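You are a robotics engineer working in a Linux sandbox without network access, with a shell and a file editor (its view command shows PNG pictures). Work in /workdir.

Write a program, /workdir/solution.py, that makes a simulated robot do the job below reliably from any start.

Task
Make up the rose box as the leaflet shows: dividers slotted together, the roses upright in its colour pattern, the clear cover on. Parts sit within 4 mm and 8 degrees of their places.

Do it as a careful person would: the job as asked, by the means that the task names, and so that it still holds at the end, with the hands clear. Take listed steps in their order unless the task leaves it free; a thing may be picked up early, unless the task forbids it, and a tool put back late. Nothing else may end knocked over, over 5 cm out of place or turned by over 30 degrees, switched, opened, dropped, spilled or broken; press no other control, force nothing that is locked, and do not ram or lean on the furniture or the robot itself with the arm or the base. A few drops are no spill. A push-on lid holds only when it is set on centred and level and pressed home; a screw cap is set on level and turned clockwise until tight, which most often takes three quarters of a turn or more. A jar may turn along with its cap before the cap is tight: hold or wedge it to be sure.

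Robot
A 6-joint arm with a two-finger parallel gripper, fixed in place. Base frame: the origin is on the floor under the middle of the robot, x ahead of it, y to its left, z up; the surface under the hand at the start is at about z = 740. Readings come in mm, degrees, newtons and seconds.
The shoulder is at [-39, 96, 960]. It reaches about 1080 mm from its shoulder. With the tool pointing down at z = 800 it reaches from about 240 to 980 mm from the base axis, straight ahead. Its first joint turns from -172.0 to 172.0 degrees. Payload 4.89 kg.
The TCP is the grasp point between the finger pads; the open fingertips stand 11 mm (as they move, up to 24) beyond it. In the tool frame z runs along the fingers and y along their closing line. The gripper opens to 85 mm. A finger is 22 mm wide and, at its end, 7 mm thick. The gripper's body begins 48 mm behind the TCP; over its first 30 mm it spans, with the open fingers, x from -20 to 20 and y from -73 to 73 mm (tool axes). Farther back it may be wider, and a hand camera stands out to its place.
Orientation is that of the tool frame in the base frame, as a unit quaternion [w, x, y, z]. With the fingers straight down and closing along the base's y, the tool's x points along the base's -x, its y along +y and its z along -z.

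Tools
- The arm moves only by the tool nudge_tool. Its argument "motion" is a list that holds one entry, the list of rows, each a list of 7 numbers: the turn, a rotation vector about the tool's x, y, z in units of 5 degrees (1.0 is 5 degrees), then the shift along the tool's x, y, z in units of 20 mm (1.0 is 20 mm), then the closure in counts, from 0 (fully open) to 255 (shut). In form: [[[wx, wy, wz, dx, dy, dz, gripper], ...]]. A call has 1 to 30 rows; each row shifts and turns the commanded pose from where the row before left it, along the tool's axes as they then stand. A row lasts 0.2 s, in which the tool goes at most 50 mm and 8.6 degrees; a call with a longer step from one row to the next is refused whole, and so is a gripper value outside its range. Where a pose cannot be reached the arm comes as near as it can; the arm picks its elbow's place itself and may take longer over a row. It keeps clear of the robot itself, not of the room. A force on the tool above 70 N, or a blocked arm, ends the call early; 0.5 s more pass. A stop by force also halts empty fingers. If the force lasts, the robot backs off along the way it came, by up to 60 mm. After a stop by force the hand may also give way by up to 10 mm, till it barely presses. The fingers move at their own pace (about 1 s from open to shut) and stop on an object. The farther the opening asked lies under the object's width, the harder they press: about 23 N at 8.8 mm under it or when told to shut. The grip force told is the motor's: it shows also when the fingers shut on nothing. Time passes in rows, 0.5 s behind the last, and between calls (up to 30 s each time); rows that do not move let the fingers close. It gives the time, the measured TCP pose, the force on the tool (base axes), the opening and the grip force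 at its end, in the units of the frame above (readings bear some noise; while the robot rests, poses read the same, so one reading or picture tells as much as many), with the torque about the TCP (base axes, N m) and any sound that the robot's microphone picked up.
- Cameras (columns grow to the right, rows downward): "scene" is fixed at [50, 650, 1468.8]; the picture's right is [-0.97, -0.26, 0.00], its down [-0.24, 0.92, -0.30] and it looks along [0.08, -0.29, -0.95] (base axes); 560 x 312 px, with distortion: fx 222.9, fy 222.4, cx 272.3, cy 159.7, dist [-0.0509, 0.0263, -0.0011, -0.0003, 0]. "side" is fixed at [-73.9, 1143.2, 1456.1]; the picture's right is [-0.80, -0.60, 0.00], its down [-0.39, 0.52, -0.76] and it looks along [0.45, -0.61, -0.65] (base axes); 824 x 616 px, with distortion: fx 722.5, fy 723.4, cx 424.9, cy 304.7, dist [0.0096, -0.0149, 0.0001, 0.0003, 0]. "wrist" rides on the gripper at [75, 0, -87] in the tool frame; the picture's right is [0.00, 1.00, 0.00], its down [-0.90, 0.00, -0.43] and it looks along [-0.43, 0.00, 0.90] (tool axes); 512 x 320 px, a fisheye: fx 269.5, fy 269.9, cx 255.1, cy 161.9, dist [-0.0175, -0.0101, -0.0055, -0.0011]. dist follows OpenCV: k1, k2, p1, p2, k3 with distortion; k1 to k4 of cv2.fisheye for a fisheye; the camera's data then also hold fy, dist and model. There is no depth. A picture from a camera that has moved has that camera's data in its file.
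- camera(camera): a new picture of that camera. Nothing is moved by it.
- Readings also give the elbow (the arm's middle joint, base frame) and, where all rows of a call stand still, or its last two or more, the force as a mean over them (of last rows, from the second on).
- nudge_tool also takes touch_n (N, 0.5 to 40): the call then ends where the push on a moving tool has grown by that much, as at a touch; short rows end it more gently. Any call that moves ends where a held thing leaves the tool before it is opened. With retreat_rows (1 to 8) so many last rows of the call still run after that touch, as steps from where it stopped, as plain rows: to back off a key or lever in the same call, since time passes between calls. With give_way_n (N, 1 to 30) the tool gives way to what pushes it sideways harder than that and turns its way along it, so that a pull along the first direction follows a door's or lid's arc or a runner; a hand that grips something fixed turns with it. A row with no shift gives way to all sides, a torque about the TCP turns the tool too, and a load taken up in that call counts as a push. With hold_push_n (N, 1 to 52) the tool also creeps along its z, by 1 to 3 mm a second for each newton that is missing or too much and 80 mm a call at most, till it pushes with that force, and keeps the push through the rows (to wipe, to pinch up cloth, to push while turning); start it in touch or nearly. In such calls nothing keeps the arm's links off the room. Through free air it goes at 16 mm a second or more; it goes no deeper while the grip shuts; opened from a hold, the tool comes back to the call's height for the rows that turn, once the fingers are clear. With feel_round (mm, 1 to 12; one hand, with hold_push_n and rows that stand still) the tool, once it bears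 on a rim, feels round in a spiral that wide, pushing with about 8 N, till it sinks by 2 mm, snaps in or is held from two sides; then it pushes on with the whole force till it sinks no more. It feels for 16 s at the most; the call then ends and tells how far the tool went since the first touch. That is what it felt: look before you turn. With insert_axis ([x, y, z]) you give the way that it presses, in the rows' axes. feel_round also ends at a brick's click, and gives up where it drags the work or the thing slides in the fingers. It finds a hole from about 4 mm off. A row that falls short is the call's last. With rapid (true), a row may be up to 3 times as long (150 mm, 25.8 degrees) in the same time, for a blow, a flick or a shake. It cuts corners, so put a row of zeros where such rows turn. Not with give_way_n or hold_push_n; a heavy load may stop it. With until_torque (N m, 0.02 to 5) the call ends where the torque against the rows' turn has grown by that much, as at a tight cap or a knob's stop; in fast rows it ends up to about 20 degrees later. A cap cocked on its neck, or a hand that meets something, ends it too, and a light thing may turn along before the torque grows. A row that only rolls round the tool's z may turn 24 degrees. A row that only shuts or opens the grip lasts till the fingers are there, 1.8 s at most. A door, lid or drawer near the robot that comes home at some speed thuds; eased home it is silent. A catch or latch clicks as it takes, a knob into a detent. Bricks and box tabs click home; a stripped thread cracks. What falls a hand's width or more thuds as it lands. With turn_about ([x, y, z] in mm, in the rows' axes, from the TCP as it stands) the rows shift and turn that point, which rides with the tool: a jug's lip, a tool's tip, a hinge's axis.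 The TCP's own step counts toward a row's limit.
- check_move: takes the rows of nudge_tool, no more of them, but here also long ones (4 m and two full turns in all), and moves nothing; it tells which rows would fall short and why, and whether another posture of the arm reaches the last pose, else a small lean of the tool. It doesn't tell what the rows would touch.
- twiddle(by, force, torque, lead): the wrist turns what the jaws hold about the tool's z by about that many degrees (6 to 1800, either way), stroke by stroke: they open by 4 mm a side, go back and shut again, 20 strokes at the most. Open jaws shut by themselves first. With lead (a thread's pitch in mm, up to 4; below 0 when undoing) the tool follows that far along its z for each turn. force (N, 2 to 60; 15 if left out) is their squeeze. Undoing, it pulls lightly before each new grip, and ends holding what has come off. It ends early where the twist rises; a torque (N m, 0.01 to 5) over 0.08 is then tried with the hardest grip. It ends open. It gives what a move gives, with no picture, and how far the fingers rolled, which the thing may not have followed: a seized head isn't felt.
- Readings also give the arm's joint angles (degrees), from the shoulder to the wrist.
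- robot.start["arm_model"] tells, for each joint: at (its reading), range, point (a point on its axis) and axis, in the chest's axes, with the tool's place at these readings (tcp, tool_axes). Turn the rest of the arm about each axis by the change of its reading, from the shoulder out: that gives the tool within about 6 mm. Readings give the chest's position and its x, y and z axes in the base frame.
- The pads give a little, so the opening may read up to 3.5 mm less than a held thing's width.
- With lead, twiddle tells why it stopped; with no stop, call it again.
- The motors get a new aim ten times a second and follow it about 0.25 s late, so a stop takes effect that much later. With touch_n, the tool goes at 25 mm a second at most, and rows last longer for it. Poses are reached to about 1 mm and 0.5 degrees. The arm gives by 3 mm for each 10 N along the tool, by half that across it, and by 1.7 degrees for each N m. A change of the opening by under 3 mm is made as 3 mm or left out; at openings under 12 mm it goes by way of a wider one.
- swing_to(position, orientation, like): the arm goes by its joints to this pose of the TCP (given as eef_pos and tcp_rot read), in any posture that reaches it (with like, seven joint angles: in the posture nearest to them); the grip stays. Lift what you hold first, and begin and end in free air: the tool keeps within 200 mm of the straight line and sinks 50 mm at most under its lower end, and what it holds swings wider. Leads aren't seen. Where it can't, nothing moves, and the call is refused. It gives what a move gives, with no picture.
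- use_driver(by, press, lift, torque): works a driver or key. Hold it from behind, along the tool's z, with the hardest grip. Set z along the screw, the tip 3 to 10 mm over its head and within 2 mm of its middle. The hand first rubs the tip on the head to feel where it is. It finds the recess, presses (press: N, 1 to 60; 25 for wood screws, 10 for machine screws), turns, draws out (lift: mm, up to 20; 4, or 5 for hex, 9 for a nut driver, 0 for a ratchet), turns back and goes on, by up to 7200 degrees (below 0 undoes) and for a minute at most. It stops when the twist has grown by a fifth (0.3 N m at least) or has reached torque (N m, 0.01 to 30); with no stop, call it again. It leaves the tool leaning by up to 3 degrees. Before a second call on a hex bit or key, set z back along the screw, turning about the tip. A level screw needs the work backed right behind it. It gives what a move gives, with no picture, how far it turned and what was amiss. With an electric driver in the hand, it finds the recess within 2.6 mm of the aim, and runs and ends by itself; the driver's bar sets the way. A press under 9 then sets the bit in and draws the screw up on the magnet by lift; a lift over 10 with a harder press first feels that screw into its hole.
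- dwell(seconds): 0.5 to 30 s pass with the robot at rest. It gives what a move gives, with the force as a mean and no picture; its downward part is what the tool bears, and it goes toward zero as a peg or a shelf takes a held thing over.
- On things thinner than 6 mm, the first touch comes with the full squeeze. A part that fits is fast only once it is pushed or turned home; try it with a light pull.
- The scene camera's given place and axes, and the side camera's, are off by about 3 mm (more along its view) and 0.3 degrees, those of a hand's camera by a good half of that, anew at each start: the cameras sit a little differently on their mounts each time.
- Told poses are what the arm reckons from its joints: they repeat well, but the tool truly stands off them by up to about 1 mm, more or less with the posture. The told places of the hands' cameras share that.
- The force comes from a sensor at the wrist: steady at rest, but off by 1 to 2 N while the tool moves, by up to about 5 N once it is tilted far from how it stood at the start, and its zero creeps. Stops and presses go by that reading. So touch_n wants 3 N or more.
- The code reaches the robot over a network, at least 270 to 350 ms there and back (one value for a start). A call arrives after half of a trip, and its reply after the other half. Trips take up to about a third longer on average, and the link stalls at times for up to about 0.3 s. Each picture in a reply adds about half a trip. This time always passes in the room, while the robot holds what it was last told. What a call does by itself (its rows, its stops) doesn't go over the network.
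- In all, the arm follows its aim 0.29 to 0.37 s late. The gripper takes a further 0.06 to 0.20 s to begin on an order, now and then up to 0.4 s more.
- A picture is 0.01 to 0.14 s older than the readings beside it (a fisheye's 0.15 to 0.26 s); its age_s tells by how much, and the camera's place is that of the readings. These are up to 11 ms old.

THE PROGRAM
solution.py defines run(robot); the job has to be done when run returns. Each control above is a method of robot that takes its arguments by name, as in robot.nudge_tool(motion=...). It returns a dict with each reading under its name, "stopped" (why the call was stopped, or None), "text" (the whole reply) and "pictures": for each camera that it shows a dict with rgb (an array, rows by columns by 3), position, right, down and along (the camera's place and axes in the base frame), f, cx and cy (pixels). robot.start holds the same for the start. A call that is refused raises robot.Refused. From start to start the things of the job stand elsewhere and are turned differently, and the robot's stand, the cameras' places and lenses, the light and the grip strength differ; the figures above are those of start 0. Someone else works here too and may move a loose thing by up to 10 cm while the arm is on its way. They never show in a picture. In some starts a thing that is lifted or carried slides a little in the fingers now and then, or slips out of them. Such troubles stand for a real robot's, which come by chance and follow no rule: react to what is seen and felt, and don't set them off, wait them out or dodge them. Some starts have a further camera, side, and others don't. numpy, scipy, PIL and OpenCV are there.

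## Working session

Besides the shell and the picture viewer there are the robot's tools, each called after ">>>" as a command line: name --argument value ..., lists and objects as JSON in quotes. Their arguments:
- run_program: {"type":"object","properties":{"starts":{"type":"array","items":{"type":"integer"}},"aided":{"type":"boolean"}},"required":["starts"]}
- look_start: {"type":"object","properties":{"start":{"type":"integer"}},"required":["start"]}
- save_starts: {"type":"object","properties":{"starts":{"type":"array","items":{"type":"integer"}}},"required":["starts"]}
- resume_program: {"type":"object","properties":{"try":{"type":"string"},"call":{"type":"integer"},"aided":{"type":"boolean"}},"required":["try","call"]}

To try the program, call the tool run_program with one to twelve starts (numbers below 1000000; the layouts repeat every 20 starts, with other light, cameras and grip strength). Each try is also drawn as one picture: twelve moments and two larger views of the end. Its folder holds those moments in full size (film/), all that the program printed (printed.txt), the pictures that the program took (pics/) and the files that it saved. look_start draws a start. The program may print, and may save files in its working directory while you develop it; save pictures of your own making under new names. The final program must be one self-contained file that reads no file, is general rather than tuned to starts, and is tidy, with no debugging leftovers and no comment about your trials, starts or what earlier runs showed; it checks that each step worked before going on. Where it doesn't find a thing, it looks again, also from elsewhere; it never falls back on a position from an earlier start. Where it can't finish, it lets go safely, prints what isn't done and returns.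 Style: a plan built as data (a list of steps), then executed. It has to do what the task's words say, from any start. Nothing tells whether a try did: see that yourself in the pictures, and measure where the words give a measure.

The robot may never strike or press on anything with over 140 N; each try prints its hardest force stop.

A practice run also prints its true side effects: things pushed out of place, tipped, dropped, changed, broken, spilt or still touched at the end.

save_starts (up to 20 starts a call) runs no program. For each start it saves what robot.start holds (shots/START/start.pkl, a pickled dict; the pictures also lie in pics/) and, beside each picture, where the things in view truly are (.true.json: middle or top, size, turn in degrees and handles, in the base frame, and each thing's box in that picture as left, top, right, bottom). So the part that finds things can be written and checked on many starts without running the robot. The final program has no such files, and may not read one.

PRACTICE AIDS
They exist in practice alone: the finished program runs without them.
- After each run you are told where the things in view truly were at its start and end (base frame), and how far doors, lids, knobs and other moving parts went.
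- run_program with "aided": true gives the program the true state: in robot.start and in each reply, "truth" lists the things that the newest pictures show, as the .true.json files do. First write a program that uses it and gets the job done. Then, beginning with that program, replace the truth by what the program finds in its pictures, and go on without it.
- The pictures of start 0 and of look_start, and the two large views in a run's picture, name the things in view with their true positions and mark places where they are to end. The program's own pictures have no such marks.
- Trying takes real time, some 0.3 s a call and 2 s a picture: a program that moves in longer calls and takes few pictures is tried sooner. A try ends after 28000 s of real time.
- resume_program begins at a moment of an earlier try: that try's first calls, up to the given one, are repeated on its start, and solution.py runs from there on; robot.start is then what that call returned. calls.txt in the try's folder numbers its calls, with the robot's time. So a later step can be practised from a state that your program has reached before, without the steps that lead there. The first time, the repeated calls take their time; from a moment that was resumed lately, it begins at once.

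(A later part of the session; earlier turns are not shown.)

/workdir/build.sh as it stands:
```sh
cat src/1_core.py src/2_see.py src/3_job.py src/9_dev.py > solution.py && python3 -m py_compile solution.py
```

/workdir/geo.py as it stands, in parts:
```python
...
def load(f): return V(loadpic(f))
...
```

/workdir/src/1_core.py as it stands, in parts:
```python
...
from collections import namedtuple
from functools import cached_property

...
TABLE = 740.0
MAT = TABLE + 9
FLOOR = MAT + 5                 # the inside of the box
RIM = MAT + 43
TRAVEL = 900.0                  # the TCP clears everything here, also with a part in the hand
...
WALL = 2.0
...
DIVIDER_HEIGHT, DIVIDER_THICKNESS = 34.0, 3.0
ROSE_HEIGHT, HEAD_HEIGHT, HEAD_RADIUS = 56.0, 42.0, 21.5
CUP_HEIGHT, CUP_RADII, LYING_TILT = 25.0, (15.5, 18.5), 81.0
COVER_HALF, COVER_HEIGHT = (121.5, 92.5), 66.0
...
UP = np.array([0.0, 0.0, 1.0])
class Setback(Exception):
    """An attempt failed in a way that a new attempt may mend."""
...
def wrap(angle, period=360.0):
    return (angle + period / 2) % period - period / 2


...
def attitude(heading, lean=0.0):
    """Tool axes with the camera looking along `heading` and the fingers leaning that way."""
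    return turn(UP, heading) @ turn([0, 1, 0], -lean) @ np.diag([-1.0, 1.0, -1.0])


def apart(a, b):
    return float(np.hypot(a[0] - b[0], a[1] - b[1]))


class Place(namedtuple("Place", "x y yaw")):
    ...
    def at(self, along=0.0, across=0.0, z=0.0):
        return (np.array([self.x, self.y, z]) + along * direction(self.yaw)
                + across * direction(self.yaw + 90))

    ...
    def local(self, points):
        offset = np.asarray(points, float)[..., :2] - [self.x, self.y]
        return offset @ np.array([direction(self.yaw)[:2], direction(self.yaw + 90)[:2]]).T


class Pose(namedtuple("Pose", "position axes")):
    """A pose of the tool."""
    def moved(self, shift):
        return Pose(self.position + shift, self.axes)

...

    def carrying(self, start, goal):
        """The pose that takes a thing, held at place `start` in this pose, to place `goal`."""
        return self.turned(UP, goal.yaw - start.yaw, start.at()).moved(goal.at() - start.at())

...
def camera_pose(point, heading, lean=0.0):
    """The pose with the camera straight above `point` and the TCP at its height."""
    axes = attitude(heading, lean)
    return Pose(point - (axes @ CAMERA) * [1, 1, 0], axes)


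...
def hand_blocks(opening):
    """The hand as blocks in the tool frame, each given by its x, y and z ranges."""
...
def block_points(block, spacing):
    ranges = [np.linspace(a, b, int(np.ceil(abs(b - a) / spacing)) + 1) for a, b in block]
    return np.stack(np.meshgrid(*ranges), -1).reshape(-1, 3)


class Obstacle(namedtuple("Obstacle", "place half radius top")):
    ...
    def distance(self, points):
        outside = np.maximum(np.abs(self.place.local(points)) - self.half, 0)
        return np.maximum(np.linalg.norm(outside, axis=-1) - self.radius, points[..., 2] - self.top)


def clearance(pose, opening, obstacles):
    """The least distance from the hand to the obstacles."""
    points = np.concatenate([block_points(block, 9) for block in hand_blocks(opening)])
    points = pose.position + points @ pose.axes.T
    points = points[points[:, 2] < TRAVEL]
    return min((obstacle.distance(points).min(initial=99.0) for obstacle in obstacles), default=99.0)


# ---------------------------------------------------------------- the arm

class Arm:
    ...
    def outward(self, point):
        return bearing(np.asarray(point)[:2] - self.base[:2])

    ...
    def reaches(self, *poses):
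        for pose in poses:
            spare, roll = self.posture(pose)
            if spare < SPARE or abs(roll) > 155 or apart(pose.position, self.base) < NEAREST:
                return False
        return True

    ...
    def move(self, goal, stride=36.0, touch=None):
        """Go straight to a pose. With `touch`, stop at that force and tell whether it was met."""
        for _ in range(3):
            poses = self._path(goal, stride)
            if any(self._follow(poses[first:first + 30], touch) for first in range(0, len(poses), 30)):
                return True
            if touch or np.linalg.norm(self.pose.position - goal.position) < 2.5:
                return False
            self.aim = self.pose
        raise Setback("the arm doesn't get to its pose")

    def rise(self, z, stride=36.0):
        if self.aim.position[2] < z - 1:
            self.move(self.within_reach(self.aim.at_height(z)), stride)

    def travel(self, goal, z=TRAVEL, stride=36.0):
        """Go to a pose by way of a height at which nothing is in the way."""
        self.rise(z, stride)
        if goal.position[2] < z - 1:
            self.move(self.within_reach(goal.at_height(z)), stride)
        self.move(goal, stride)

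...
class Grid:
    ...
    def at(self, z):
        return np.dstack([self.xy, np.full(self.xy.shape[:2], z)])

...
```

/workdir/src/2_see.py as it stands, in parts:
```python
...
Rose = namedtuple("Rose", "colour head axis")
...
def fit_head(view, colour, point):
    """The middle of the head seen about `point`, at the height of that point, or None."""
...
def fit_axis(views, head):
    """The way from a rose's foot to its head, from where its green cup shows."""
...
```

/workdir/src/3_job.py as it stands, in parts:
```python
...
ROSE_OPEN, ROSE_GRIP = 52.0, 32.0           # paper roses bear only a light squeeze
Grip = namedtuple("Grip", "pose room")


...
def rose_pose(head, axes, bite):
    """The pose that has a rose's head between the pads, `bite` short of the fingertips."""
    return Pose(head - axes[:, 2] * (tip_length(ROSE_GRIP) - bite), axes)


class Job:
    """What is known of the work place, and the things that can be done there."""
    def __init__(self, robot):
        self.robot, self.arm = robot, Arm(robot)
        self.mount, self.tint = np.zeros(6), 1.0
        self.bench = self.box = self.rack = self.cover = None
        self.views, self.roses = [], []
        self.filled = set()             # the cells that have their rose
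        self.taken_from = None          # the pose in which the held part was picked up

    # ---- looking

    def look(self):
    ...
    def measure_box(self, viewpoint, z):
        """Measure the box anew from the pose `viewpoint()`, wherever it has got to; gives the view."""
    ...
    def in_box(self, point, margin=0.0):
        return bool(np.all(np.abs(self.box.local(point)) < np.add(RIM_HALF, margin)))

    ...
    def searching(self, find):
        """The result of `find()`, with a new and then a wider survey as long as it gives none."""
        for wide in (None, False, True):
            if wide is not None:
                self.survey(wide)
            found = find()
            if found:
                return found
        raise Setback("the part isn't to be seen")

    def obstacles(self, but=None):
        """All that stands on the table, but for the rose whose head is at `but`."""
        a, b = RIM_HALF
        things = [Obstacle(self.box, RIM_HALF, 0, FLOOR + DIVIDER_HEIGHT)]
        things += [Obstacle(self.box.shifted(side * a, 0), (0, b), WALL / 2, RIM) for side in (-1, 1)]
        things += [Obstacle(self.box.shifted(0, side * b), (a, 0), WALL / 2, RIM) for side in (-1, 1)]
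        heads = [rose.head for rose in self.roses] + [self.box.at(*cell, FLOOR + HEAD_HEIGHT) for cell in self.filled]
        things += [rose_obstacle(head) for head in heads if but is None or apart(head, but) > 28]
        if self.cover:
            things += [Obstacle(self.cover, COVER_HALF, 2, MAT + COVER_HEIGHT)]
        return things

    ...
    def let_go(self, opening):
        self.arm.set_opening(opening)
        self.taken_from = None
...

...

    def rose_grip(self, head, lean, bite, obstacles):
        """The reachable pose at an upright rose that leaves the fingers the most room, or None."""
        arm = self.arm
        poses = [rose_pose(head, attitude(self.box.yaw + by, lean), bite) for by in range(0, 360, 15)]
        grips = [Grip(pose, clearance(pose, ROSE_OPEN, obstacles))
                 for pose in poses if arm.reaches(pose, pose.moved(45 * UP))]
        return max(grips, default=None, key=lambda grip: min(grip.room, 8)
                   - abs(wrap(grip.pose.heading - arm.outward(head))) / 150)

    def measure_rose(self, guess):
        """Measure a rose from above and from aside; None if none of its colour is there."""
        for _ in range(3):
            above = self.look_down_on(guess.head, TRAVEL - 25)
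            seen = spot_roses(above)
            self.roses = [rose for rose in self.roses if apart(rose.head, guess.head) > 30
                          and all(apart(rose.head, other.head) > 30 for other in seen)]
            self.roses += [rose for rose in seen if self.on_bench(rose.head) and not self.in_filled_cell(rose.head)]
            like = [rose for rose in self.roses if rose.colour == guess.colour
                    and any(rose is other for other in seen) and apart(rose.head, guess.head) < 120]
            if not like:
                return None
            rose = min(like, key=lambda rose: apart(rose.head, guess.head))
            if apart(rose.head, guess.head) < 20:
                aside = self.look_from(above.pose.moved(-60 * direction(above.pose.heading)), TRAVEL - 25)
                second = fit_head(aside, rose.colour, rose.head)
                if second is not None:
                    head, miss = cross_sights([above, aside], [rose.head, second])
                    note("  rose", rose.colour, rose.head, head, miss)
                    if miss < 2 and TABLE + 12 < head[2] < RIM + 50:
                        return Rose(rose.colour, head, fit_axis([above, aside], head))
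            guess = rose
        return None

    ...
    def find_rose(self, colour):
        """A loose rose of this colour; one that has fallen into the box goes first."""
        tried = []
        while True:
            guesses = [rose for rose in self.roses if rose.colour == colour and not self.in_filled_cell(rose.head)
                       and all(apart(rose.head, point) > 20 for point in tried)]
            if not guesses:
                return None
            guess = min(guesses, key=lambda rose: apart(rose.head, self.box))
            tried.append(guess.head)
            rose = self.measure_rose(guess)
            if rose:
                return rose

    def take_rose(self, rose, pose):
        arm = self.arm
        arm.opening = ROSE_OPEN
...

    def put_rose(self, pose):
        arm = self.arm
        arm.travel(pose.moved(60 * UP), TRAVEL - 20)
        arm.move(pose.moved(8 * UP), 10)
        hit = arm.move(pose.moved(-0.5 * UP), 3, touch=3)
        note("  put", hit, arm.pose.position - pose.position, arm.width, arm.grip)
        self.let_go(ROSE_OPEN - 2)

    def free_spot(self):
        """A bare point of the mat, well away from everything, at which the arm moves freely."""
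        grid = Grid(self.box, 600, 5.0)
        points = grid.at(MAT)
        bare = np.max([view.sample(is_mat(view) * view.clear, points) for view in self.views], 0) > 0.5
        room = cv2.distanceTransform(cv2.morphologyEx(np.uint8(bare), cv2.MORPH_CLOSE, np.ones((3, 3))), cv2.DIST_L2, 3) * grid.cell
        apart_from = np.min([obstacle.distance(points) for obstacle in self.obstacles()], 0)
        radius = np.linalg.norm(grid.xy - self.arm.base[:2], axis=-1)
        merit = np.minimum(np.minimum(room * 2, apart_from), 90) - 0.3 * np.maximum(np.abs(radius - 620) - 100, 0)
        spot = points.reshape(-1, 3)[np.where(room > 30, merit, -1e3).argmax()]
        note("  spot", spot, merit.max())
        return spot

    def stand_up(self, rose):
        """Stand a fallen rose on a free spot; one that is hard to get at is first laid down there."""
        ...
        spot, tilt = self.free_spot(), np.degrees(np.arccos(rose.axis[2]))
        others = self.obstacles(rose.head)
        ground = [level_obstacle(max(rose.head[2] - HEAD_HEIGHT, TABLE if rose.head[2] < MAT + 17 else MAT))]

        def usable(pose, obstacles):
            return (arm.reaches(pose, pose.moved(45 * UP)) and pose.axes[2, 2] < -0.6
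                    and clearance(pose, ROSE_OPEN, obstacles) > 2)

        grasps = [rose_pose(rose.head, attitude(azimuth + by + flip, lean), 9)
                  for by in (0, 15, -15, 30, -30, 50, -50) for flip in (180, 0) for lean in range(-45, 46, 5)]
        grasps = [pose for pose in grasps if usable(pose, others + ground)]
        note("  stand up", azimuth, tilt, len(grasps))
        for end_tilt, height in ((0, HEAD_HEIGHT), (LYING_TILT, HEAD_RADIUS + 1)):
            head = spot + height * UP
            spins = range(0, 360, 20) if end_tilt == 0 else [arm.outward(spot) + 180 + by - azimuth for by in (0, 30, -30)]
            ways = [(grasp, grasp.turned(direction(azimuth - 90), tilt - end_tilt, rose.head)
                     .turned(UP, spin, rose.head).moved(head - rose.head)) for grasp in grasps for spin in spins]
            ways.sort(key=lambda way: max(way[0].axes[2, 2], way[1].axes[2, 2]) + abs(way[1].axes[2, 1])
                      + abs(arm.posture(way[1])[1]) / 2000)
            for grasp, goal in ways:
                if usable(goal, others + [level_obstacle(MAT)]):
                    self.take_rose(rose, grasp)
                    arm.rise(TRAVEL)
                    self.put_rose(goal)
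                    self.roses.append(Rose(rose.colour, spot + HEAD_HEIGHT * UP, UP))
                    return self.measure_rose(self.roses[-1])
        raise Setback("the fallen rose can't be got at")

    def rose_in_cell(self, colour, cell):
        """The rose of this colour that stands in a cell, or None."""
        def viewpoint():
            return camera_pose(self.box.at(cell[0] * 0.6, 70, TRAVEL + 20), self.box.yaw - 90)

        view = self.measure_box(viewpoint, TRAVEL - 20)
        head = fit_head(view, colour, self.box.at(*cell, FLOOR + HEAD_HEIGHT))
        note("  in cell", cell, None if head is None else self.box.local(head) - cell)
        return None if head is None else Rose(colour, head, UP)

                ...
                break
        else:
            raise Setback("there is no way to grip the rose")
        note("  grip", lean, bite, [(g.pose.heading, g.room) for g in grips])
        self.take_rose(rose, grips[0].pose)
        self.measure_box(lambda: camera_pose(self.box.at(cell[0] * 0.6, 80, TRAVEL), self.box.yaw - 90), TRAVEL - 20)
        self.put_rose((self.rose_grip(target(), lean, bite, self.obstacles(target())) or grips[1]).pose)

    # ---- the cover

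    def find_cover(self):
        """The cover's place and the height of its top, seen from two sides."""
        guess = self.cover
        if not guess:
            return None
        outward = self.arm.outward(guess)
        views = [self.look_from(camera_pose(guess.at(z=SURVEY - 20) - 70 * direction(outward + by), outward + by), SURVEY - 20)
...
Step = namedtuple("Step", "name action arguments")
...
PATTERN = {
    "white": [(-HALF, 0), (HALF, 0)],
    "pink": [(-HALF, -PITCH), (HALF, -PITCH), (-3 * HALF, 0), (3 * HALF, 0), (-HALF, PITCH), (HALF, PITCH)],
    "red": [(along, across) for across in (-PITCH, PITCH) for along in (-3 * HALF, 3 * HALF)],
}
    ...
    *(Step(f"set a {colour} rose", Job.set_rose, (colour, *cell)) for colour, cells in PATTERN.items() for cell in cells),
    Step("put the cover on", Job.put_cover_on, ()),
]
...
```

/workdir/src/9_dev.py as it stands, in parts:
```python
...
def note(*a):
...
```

>>> run_program --starts '[0]'

```text
start 0: the program ran to its end; ended at 796 s after 466 calls; force stops 0; side effects: none; picture: runs/010_start0/film.png
truly, at the start (base frame, mm): long divider middle [518.0, 710.0, 766.0], turned -90.0 degrees; long divider middle [544.0, 710.0, 766.0], turned -90.0 degrees; short divider middle [440.0, 710.0, 766.0], turned -90.0 degrees; short divider middle [466.0, 710.0, 766.0], turned -90.0 degrees; short divider middle [492.0, 710.0, 766.0], turned -90.0 degrees; red paper rose middle [260.0, 529.0, 777.0], turned -12.0 degrees; pink paper rose middle [386.0, 741.0, 777.0], turned -90.0 degrees; pink paper rose middle [314.0, 876.0, 760.0], turned 29.0 degrees; red paper rose middle [386.0, 617.0, 777.0], turned -90.0 degrees; pink paper rose middle [324.0, 679.0, 777.0], turned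 -90.0 degrees; white paper rose middle [262.0, 741.0, 777.0], turned -90.0 degrees; white paper rose middle [386.0, 803.0, 777.0], turned -90.0 degrees; pink paper rose middle [261.0, 645.0, 777.0], turned 107.0 degrees; red paper rose middle [386.0, 679.0, 777.0], turned -90.0 degrees; pink paper rose middle [263.0, 414.0, 777.0], turned -28.0 degrees; pink paper rose middle [262.0, 803.0, 777.0], turned -90.0 degrees
truly, at the end (base frame, mm): long divider middle [451.0, 425.0, 771.0], turned -90.0 degrees; long divider middle [392.0, 425.0, 771.0], turned -90.0 degrees; short divider middle [422.0, 483.0, 771.0], turned 180.0 degrees; short divider middle [422.0, 368.0, 771.0], turned -180.0 degrees; short divider middle [422.0, 425.0, 771.0], turned -180.0 degrees; red paper rose middle [477.0, 339.0, 782.0], turned -75.0 degrees; pink paper rose middle [422.0, 512.0, 782.0], turned -75.0 degrees; pink paper rose middle [361.0, 454.0, 782.0], turned -13.0 degrees; red paper rose middle [612.0, 265.0, 759.0], turned 102.0 degrees; pink paper rose middle [422.0, 339.0, 782.0], turned -60.0 degrees; white paper rose middle [421.0, 396.0, 782.0], turned -120.0 degrees; white paper rose middle [419.0, 455.0, 782.0], turned -120.0 degrees; pink paper rose middle [479.0, 455.0, 782.0], turned 63.0 degrees; red paper rose middle [479.0, 339.0, 838.0], turned -149.0 degrees; pink paper rose middle [479.0, 398.0, 782.0], turned -73.0 degrees; pink paper rose middle [363.0, 396.0, 782.0], turned -150.0 degrees
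set a red rose: the fingers met something on the way down
set a red rose: the rose isn't in its place
set a red rose: the rose isn't in its place
set a red rose: the rose isn't in its place
Not done: set a red rose; set a red rose; set a red rose; set a red rose; put the cover on
```

```bash
cd /workdir && grep -v "^   #" runs/010_start0/dev.txt | grep -v "blobs\|  box" | cut -c1-170 | tail -n +28
```

```text
  insert (False False False False) [-1.41  0.17 -0.4 ]
  pressed -0.25
STEP set a white rose (white -29.00 0)
  rose white [262.4  741.21 791.  ] [262.13 741.27 788.85] 0.28
  grip 0 6.50 ((74.89 19.12) (44.89 4.27))
  put False [-0.14 -0.8  -0.37] 33.20 1.90
  in cell (-29.00 0) [-2.84 -1.68]
  grip 0 6.50 ((45.29 4.27) (45.29 4.27))
  put False [-0.29 -0.09 -0.07] 33.20 2.30
  in cell (-29.00 0) [-1.41 -1.67]
STEP set a white rose (white 29.00 0)
  rose white [385.74 803.27 791.  ] [385.78 803.26 789.29] 0.02
  grip 0 6.50 ((75.27 19.56) (45.27 4.27))
  put False [-1.58  0.33 -1.67] 33.20 2.10
  in cell (29.00 0) [0.73 1.81]
STEP set a pink rose (pink -29.00 -58.00)
  rose pink [263.06 414.   791.  ] [262.94 414.05 788.59] 0.11
  grip 0 6.50 ((60.37 25.06) (15.37 4.27))
  put False [ 0.73 -0.19  0.83] 33.50 3.10
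  in cell (-29.00 -58.00) [-0.86  0.68]
STEP set a pink rose (pink 29.00 -58.00)
  rose pink [261.35 645.03 791.  ] [261.04 645.11 787.93] 0.30
  grip 0 6.50 ((75.33 8.20) (30.33 1.74))
  put False [ 0.39 -0.48  1.63] 34.00 2.80
  in cell (29.00 -58.00) [-1.4   0.99]
STEP set a pink rose (pink -87.00 0)
  rose pink [324.31 678.8  791.  ] [324.12 678.87 789.06] 0.21
  grip 0 6.50 ((45.43 9.33) (75.43 4.27))
  put False [ 0.97  0.19 -1.67] 33.50 2.20
  in cell (-87.00 0) [ 0.78 -0.39]
STEP set a pink rose (pink 87.00 0)
  rose pink [386.55 741.04 791.  ] [386.24 741.15 788.25] 0.34
  grip 0 6.50 ((60.30 17.58) (75.30 4.27))
  put False [ 0.81 -0.16 -2.27] 34.00 3.10
  in cell (87.00 0) [-0.19  0.42]
STEP set a pink rose (pink -29.00 58.00)
  rose pink [262.49 803.05 791.  ] [262.29 803.09 788.62] 0.19
  grip 0 6.50 ((75.37 37.63) (15.37 4.27))
  put False [-0.04  0.12 -0.77] 33.50 2.40
  in cell (-29.00 58.00) [0.81 0.33]
STEP set a pink rose (pink 29.00 58.00)
  rose pink [312.72 883.79 791.  ] [313.99 885.53 761.9 ] 0.08
  spot [531.03 230.51 749.  ] 76.40
  stand up 90.00 81.00 101
  put False [-0.88 -0.36  0.69] 34.00 3.20
  rose pink [531.68 230.08 791.  ] [531.8  229.88 768.41] 0.06
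  spot [311.03 765.51 749.  ] 63.14
  stand up 175.00 81.00 176
  put False [-1.01 -0.05  0.82] 34.00 2.10
  rose pink [309.42 765.54 791.  ] [309.14 765.6  788.  ] 0.30
  grip 0 6.50 ((75.38 35.01) (30.38 1.74))
  put False [-1.37  0.25  0.13] 33.50 2.70
  in cell (29.00 58.00) [0.31 1.87]
STEP set a red rose (red -87.00 -58.00)
  rose red [260.36 529.1  791.  ] [260.23 529.15 788.55] 0.18
  grip 0 6.50 ((75.37 26.02) (0.37 1.78))
  put False [-1.56  0.1  -0.77] 34.00 3.10
  in cell (-87.00 -58.00) [0.31 2.86]
  grip 0 6.50 ((0.36 1.21) (0.36 1.78))
SETBACK the fingers met something on the way down
STEP set a red rose (red -87.00 -58.00)
  rose red [385.82 617.33 791.  ] [385.85 617.3  789.23] 0.03
  grip 0 6.50 ((45.36 9.50) (0.36 1.78))
  put True [0.14 0.27 8.93] 34.40 4.80
  in cell (-87.00 -58.00) None
SETBACK the rose isn't in its place
STEP set a red rose (red -87.00 -58.00)
  rose red [324.23 616.91 791.  ] [324.14 616.95 789.59] 0.11
  grip 0 6.50 ((60.18 35.86) (0.18 1.78))
  put True [-0.26 -0.15  5.53] 34.80 6.30
  in cell (-87.00 -58.00) None
SETBACK the rose isn't in its place
STEP set a red rose (red -87.00 -58.00)
  rose red [386.27 679.4  791.  ] [386.28 679.36 788.26] 0.03
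  grip 0 6.50 ((60.21 82.28) (0.21 1.78))
  put True [-0.64  0.85  5.23] 36.00 8.70
  in cell (-87.00 -58.00) None
SETBACK the rose isn't in its place
```

```bash
cd /workdir && n=$(grep -n "stand up 90" runs/010_start0/dev.txt | cut -d: -f1) && sed -n "$((n-6)),$((n+32))p" runs/010_start0/dev.txt | cut -c1-150; grep -n "nudge\|camera" runs/010_start0/calls.txt | sed -n '300,303p' | cut -c1-200
```

```text
   #318 t 540.10 [231.9, 881.8, 876.9] F [0.0, 0.3, -0.7] M [-0.03, 0.01, 0.01] w 85.20 0.00   
   #319 picture wrist
   #320 t 543.10 [291.4, 875.9, 878.6] F [-0.1, 0.0, -0.3] M [0.03, -0.02, -0.01] w 85.20 0.10   
   #321 picture wrist
  rose pink [312.72 883.79 791.  ] [313.99 885.53 761.9 ] 0.08
  spot [531.03 230.51 749.  ] 76.40
  stand up 90.00 81.00 101
   #322 t 552.20 [312.5, 883.3, 877.1] F [0.4, 0.0, -1.1] M [0.02, 0.07, 0.0] w 52.40 0.00   
   #323 t 553.50 [314.5, 883.6, 876.7] F [-0.2, 0.2, -0.5] M [-0.01, -0.04, 0.01] w 52.40 0.10   
   #324 t 554.90 [314.8, 884.1, 815.7] F [-0.1, -0.3, -0.4] M [0.05, -0.02, 0.02] w 52.40 0.10   
   #325 t 557.50 [314.6, 884.7, 777.9] F [0.4, 0.0, -0.9] M [0.03, 0.06, 0.02] w 52.40 0.00 {'touch_n': 4}  
   #326 t 559.00 [314.7, 884.7, 779.1] F [0.9, 0.4, 1.5] M [0.0, 0.07, 0.02] w 34.40 4.30   
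   #327 t 560.70 [314.4, 884.3, 823.3] F [0.4, -0.1, -1.3] M [0.04, 0.06, -0.01] w 34.00 2.40   
   #328 t 562.30 [314.4, 883.7, 901.6] F [0.1, 0.1, -1.3] M [0.01, 0.02, -0.01] w 34.00 2.70   
   #329 t 567.20 [530.9, 229.9, 880.2] F [0.5, 0.1, -0.9] M [-0.03, 0.09, 0.0] w 34.00 3.20   
   #330 t 568.50 [531.1, 230.0, 846.7] F [0.4, -0.4, -0.4] M [0.05, 0.05, 0.0] w 34.00 3.10   
   #331 t 570.70 [531.9, 230.2, 794.4] F [0.5, -0.1, -0.1] M [0.02, 0.07, 0.0] w 34.00 2.50   
   #332 t 572.30 [531.4, 230.4, 786.7] F [0.1, 0.1, 1.9] M [0.03, 0.14, 0.0] w 34.00 3.20 {'touch_n': 3}  
  put False [-0.88 -0.36  0.69] 34.00 3.20
   #333 t 573.80 [531.2, 230.2, 785.5] F [0.8, 0.0, -0.3] M [-0.03, 0.12, 0.0] w 50.80 0.10   
   #334 t 575.80 [531.0, 230.4, 826.0] F [0.8, -0.2, -1.0] M [0.02, 0.14, -0.01] w 50.80 0.10   
   #335 t 577.10 [530.8, 230.3, 875.5] F [0.4, -0.1, -0.8] M [0.01, 0.07, -0.03] w 85.20 0.00   
   #336 t 578.70 [597.3, 263.6, 875.5] F [-0.1, -0.5, -0.9] M [0.08, -0.03, 0.0] w 85.20 0.10   
   #337 picture wrist
   #338 t 580.80 [542.2, 237.3, 875.8] F [0.6, 0.2, -0.5] M [-0.05, 0.1, 0.0] w 85.20 0.20   
   #339 picture wrist
  rose pink [531.68 230.08 791.  ] [531.8  229.88 768.41] 0.06
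  spot [311.03 765.51 749.  ] 63.14
  stand up 175.00 81.00 176
   #340 t 587.60 [521.7, 232.8, 875.7] F [-0.2, -0.4, -0.3] M [0.05, -0.06, 0.08] w 52.40 0.00   
   #341 t 589.00 [521.9, 232.9, 818.1] F [-0.5, 0.1, 0.1] M [0.01, -0.04, 0.04] w 52.40 0.00   
   #342 t 591.60 [522.0, 232.9, 780.1] F [-0.5, 0.0, 0.4] M [0.0, -0.04, 0.04] w 52.40 0.10 {'touch_n': 4}  
   #343 t 593.20 [521.3, 233.2, 780.6] F [-1.5, 0.6, 2.4] M [-0.01, -0.07, 0.04] w 34.40 4.00   
   #344 t 594.80 [521.2, 233.0, 824.7] F [-0.1, -0.4, -0.5] M [0.03, -0.05, 0.05] w 34.00 2.80   
   #345 t 596.30 [521.6, 233.1, 900.4] F [-0.4, 0.3, 0.0] M [-0.02, -0.05, -0.02] w 34.00 2.20   
   #346 t 602.10 [306.6, 755.9, 882.2] F [-0.7, -0.8, -1.6] M [0.25, -0.11, 0.04] w 34.00 3.10   
   #347 t 603.30 [306.6, 756.0, 863.4] F [-0.2, 0.3, -1.2] M [0.1, -0.04, 0.02] w 34.00 2.90   
   #348 t 605.50 [306.4, 756.4, 811.3] F [-0.2, 0.0, -1.0] M [0.1, -0.02, 0.05] w 34.00 2.30   
   #349 t 607.10 [306.5, 756.2, 802.5] F [-0.4, -0.2, -1.5] M [0.18, -0.05, 0.04] w 34.00 2.10 {'touch_n': 3}  
300:300 506.5 s camera
301:301 508.7 s nudge_tool
302:302 510.0 s nudge_tool
303:303 512.6 s nudge_tool
```

View /workdir/runs/010_start0/film.png

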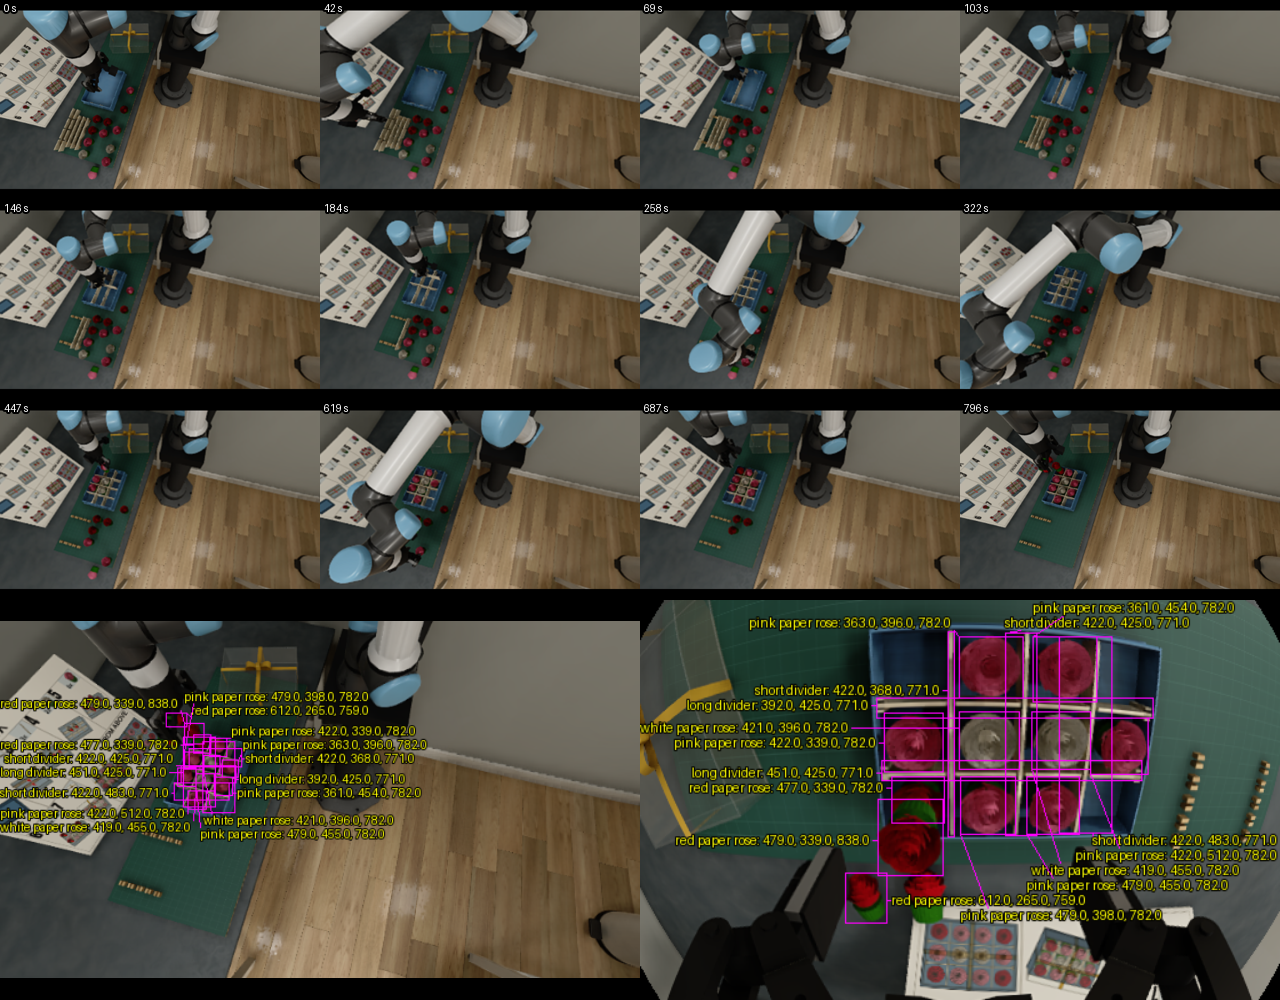

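```bash
cd /workdir && cat > src/4_exp.py <<'EOF'
def run(robot):
    robot.start=dict(robot.start)
    import pickle
    s0=pickle.load(open('/workdir/shots/0/start.pkl','rb'))
    for k in ('arm_model','chest position'): robot.start.setdefault(k,s0[k])
    job=Job(robot); arm=job.arm
    def go(p,stride=36,touch=None,tag=''):
        arm.move(p,stride,touch); q=arm.pose
        note(tag,q.position-p.position,np.degrees(Rotation.from_matrix(q.axes@p.axes.T).as_rotvec()))
    for (x,y,h) in ((380,740,75),(420,400,45),(260,800,60),(480,340,0),(700,300,20),(420,500,-30)):
        g=Pose(np.array([x,y,840.]),attitude(h))
        go(g.moved(60*UP),tag='travel')
        go(g.moved(8*UP),10,tag='   down')
        for k in range(2):
            arm.aim=arm.pose; go(g.moved(8*UP),tag='   again')
        go(g,3,3,tag='   touch')
EOF
cat src/1_core.py src/2_see.py src/3_job.py src/4_exp.py src/9_dev.py > solution.py
```

```text
(no output)
```

>>> resume_program --try "runs/007_start0" --call 130

```text
start 0: the program ran to its end; ended at 270 s after 31 calls; force stops 0; side effects: none; picture: runs/011_start0/film.png
truly, at the start (base frame, mm): long divider middle [518.0, 710.0, 766.0], turned -90.0 degrees; long divider middle [544.0, 710.0, 766.0], turned -90.0 degrees; short divider middle [440.0, 710.0, 766.0], turned -90.0 degrees; short divider middle [466.0, 710.0, 766.0], turned -90.0 degrees; short divider middle [492.0, 710.0, 766.0], turned -90.0 degrees; red paper rose middle [260.0, 529.0, 777.0], turned -12.0 degrees; pink paper rose middle [386.0, 741.0, 777.0], turned -90.0 degrees; pink paper rose middle [314.0, 876.0, 760.0], turned 29.0 degrees; red paper rose middle [386.0, 617.0, 777.0], turned -90.0 degrees; pink paper rose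 middle [324.0, 679.0, 777.0], turned -90.0 degrees; white paper rose middle [262.0, 741.0, 777.0], turned -90.0 degrees; white paper rose middle [386.0, 803.0, 777.0], turned -90.0 degrees; pink paper rose middle [261.0, 645.0, 777.0], turned 107.0 degrees; red paper rose middle [386.0, 679.0, 777.0], turned -90.0 degrees; pink paper rose middle [263.0, 414.0, 777.0], turned -28.0 degrees; pink paper rose middle [262.0, 803.0, 777.0], turned -90.0 degrees
truly, at the end (base frame, mm): long divider middle [452.0, 424.0, 771.0], turned -90.0 degrees; long divider middle [394.0, 424.0, 771.0], turned -90.0 degrees; short divider middle [424.0, 482.0, 771.0], turned 180.0 degrees; short divider middle [423.0, 366.0, 771.0], turned -180.0 degrees; short divider middle [424.0, 424.0, 771.0], turned 180.0 degrees; red paper rose middle [260.0, 529.0, 777.0], turned -12.0 degrees; pink paper rose middle [386.0, 741.0, 777.0], turned -90.0 degrees; pink paper rose middle [314.0, 876.0, 760.0], turned 29.0 degrees; red paper rose middle [386.0, 617.0, 777.0], turned -90.0 degrees; pink paper rose middle [324.0, 679.0, 777.0], turned -90.0 degrees; white paper rose middle [262.0, 741.0, 777.0], turned -90.0 degrees; white paper rose middle [386.0, 803.0, 777.0], turned -90.0 degrees; pink paper rose middle [261.0, 645.0, 777.0], turned 107.0 degrees; red paper rose middle [386.0, 679.0, 777.0], turned -90.0 degrees; pink paper rose middle [263.0, 414.0, 777.0], turned -28.0 degrees; pink paper rose middle [262.0, 803.0, 777.0], turned -90.0 degrees
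```

```bash
cd /workdir && d=$(ls -d runs/* | tail -1); grep -v "^   #" $d/dev.txt | cut -c1-120
```

```text
travel [ 0.  -0.2 -1. ] [-0.41 -0.03 -0.11]
   down [ 0.5 -0.3 -0.3] [-0.25 -0.05 -0.21]
   again [ 0.   0.6 -0.1] [0.25 0.05 0.3 ]
   again [-0.6 -0.3 -0.2] [-0.09 -0.07 -0.21]
   touch [-0.6 -0.5  0.3] [-0.09 -0.07 -0.11]
travel [-1.1 -1.2 -0.3] [ 0.3  -0.12 -0.08]
   down [-0.5 -0.5  0.4] [ 0.09 -0.21 -0.08]
   again [-0.4 -0.4 -0.3] [ 0.02  0.26 -0.08]
   again [ 0.5  0.7 -0.1] [ 0.09 -0.21 -0.08]
   touch [ 0.2  0.8 -0.4] [ 0.09 -0.21 -0.08]
travel [-0.4  0.3 -1.7] [-0.34 -0.33 -0.1 ]
   down [ 0.1 -0.3  0.8] [0.18 0.37 0.41]
   again [ 0.7 -0.1 -0.3] [-0.18 -0.37 -0.16]
   again [-0.3 -0.5 -0.3] [ 0.18  0.37 -0.1 ]
   touch [-0.5 -0.4  0.2] [ 0.18  0.37 -0.1 ]
travel [-1.  -0.2 -1.2] [0.23 0.11 0.11]
   down [-1.  -0.2 -1.3] [0.11 0.   0.23]
   again [ 0.  -0.1 -0.1] [ 0.11  0.   -0.46]
   again [ 0.  -0.1 -0.1] [0.11 0.   0.23]
   touch [ 0.   0.  -0.4] [0.11 0.   0.23]
travel [ 0.1  0.8 -0.2] [-0.31  0.41  0.04]
   down [-0.5  0.6 -0.3] [-0.21 -0.15  0.04]
   again [-0.3  0.6 -0.2] [-0.25  0.07  0.04]
   again [ 0.1 -0.6 -0.1] [0.21 0.15 0.04]
   touch [-0.3 -0.7  6.8] [0.21 0.15 0.04]
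travel [0.7 0.1 0.9] [-0.08  0.14  0.2 ]
   down [0.9 0.6 1. ] [0.06 0.22 0.34]
   again [-0.5 -0.3 -0.3] [ 0.08 -0.14 -0.16]
   again [-0.5 -0.3 -0.3] [ 0.08 -0.14 -0.16]
   touch [0.2 0.3 0. ] [ 0.08 -0.14 -0.16]
```

```bash
cd /workdir && python3 - <<'EOF'
s=open('src/1_core.py').read()
s=s.replace("ROSE_HEIGHT, HEAD_HEIGHT, HEAD_RADIUS = 56.0, 42.0, 21.5","HEAD_HEIGHT, HEAD_RADIUS = 40.0, 21.5")
s=s.replace('''            if touch or np.linalg.norm(self.pose.position - goal.position) < 2.5:
                return False
            self.aim = self.pose
''','''            arrived = np.linalg.norm(self.pose.position - goal.position) < 3
            if arrived and np.linalg.norm(self.force) < 3.5:
                self.aim = self.aim.towards(self.pose, 0.45)
            if arrived or touch:
                return False
            self.aim = self.pose
''')
s=s.replace('''    def carrying(self, start, goal):''','''    def towards(self, other, part):
        rotation = Rotation.from_matrix(self.axes.T @ other.axes).as_rotvec()
        return Pose(self.position + part * (other.position - self.position),
                    self.axes @ Rotation.from_rotvec(part * rotation).as_matrix())

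    def carrying(self, start, goal):''')
a=s.index("def clearance(pose"); b=s.index("# ---------------------------------------------------------------- the arm")
s=s[:a]+'''@cache
def hand_points(*openings):
    return np.concatenate([block_points(block, 8) for opening in openings for block in hand_blocks(opening)])


def clearances(pose, openings, obstacles):
    """The least distance from the hand, at any of the openings, to each obstacle."""
    points = pose.position + hand_points(*openings) @ pose.axes.T
    points = points[points[:, 2] < MAT + COVER_HEIGHT + 30]
    return np.array([obstacle.distance(points).min(initial=99.0) for obstacle in obstacles])


'''+s[b:]
s=s.replace("from functools import cached_property","from functools import cache, cached_property")
open('src/1_core.py','w').write(s)

s=open('src/3_job.py').read()
s=s.replace('Grip = namedtuple("Grip", "pose room")\n','ROSE_OPENINGS = (41.0, ROSE_OPEN)\n')
s=s.replace("(0, b), WALL / 2, RIM)","(0, b), WALL + 2.5, RIM)").replace("(a, 0), WALL / 2, RIM)","(a, 0), WALL + 2.5, RIM)")
a=s.index("    def rose_grip(self"); b=s.index("    def measure_rose(")
s=s[:a]+'''    def rose_grip(self, head, lean, bite, obstacles):
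        """The reachable pose at an upright rose that leaves the fingers the most room, or None."""
        arm, best = self.arm, (-np.inf, None)
        for by in range(0, 360, 15):
            pose = rose_pose(head, attitude(self.box.yaw + by, lean), bite)
            if arm.reaches(pose, pose.moved(45 * UP)):
                room = clearances(pose, ROSE_OPENINGS, obstacles)
                merit = np.minimum(room, 9).sum() - abs(wrap(pose.heading - arm.outward(head))) / 150
                if room.min() > 1.5 and merit > best[0]:
                    best = merit, pose
        return best[1]

'''+s[b:]
s=s.replace('''                        return Rose(rose.colour, head, fit_axis([above, aside], head))
''','''                        return Rose(rose.colour, head, fit_axis([above, aside], head))
''')
a=s.index("    def put_rose(self"); b=s.index("    def free_spot(")
s=s[:a]+'''    def put_rose(self, colour, pose, head):
        """Set the held rose down, which the given pose brings with its head to `head`."""
        arm = self.arm
        arm.travel(pose.moved(62 * UP), TRAVEL - 20)
        arm.move(pose.moved(12 * UP), 5, touch=3.5) or arm.move(pose.moved(-0.5 * UP), 3, touch=3.5)
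        note("  put", arm.pose.position - pose.position, arm.width, arm.grip)
        if arm.pose.position[2] > pose.position[2] + 14:
            raise Setback("the rose met something on the way down")
        self.let_go(ROSE_OPEN - 2)
        self.roses.append(Rose(colour, head, UP))

'''+s[b:]
s=s.replace("and clearance(pose, ROSE_OPEN, obstacles) > 2)","and clearances(pose, ROSE_OPENINGS, obstacles).min() > 2)")
s=s.replace('''                    self.put_rose(goal)
                    self.roses.append(Rose(rose.colour, spot + HEAD_HEIGHT * UP, UP))
                    return self.measure_rose(self.roses[-1])
''','''                    self.put_rose(rose.colour, goal, head)
                    self.last_rose = head
                    return
''').replace("(LYING_TILT, HEAD_RADIUS + 1)","(LYING_TILT, HEAD_RADIUS + 0.5)").replace("attitude(azimuth + by + flip, lean), 9)","attitude(azimuth + by + flip, lean), 8)")
s=s.replace("guess = min(guesses, key=lambda rose: apart(rose.head, self.box))","guess = min(guesses, key=lambda rose: apart(rose.head, self.box))")
s=s.replace("                    self.last_rose = head\n","")
a=s.index("    def rose_in_cell(self"); b=s.index("    # ---- the cover")
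s=s[:a]+'''    def sits_in_cell(self, colour, cell):
        """Look whether a rose stands in the middle of a cell, and note it."""
        view = self.measure_box(lambda: camera_pose(self.box.at(0.7 * cell[0], cell[1] + 30, TRAVEL), self.box.yaw - 90),
                                TRAVEL - 20)
        middle = self.box.at(*cell, FLOOR + HEAD_HEIGHT)
        head = fit_head(view, colour, middle)
        note("  in cell", cell, None if head is None else self.box.local(head) - cell)
        self.roses = [rose for rose in self.roses if apart(rose.head, middle) > 28]
        if head is not None and apart(head, middle) < 2.5:
            self.filled.add(cell)
        else:
            self.filled.discard(cell)
            self.roses.append(Rose(colour, middle if head is None else head, UP))
        return cell in self.filled

    def set_rose(self, colour, along, across):
        """See to it that a rose of this colour stands in the middle of a cell."""
        cell = (along, across)
        for _ in range(6):
            tried = cell in self.filled or any(apart(rose.head, self.box.at(*cell)) < 20 for rose in self.roses
                                               if rose.colour == colour)
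            if tried and self.sits_in_cell(colour, cell):
                return
            rose = self.searching(lambda: self.find_rose(colour))
            if rose.axis[2] < 0.97:
                self.stand_up(rose)
            else:
                self.move_rose(rose, cell)
        raise Setback("the rose doesn't get into its place")

    def move_rose(self, rose, cell):
        def target():
            return self.box.at(*cell, FLOOR + HEAD_HEIGHT)

        rest = min((TABLE, FLOOR if self.in_box(rose.head) else MAT), key=lambda z: abs(z + HEAD_HEIGHT - rose.head[2]))
        head = np.array([*rose.head[:2], np.clip(rest + HEAD_HEIGHT, rose.head[2] - 3, rose.head[2] + 3)])
        for lean, bite in [(lean, bite) for lean in (0, 8, 16, 24, 32) for bite in (5, 1, -1.5)]:
            source, goal = (self.rose_grip(point, lean, bite, self.obstacles(head)) for point in (head, target()))
            if source and goal:
                break
        else:
            raise Setback("there is no way to grip the rose")
        note("  grip", lean, bite, source.heading, goal.heading)
        self.take_rose(rose, source)
        self.measure_box(lambda: camera_pose(self.box.at(0.6 * cell[0], 80, TRAVEL), self.box.yaw - 90), TRAVEL - 20)
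        goal = self.rose_grip(target(), lean, bite, self.obstacles())
        if not goal:
            raise Setback("the cell can't be got at")
        self.put_rose(rose.colour, goal, target())

'''+s[b:]
s=s.replace('''        self.taken_from = None
        arm.rise(TRAVEL)
''','''        self.taken_from = None
        arm.rise(TRAVEL)
        self.stale = True
''')
s=s.replace('''        for wide in (None, False, True):
            if wide is not None:''','''        for wide in (False, True) if self.stale else (None, False, True):
            if wide is not None:''')
s=s.replace("        self.views, self.roses = [], []\n        for spot","        self.views, self.roses, self.stale = [], [], False\n        for spot")
s=s.replace("        self.views, self.roses = [], []\n        self.filled","        self.views, self.roses, self.stale = [], [], True\n        self.filled")
s=s.replace('''    Step("put the cover on"''','''    *(Step(f"check a {colour} rose", Job.set_rose, (colour, *cell)) for colour, cells in PATTERN.items() for cell in cells),
    Step("put the cover on"''')
open('src/3_job.py','w').write(s)
EOF
sh build.sh; cat > show.sh <<'EOF'
# usage: show.sh run  -> condensed log
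grep -v "^   #" runs/$1/dev.txt | grep -v "blobs\|^  box" | cut -c1-${2:-150}
EOF
```

```text
(no output)
```

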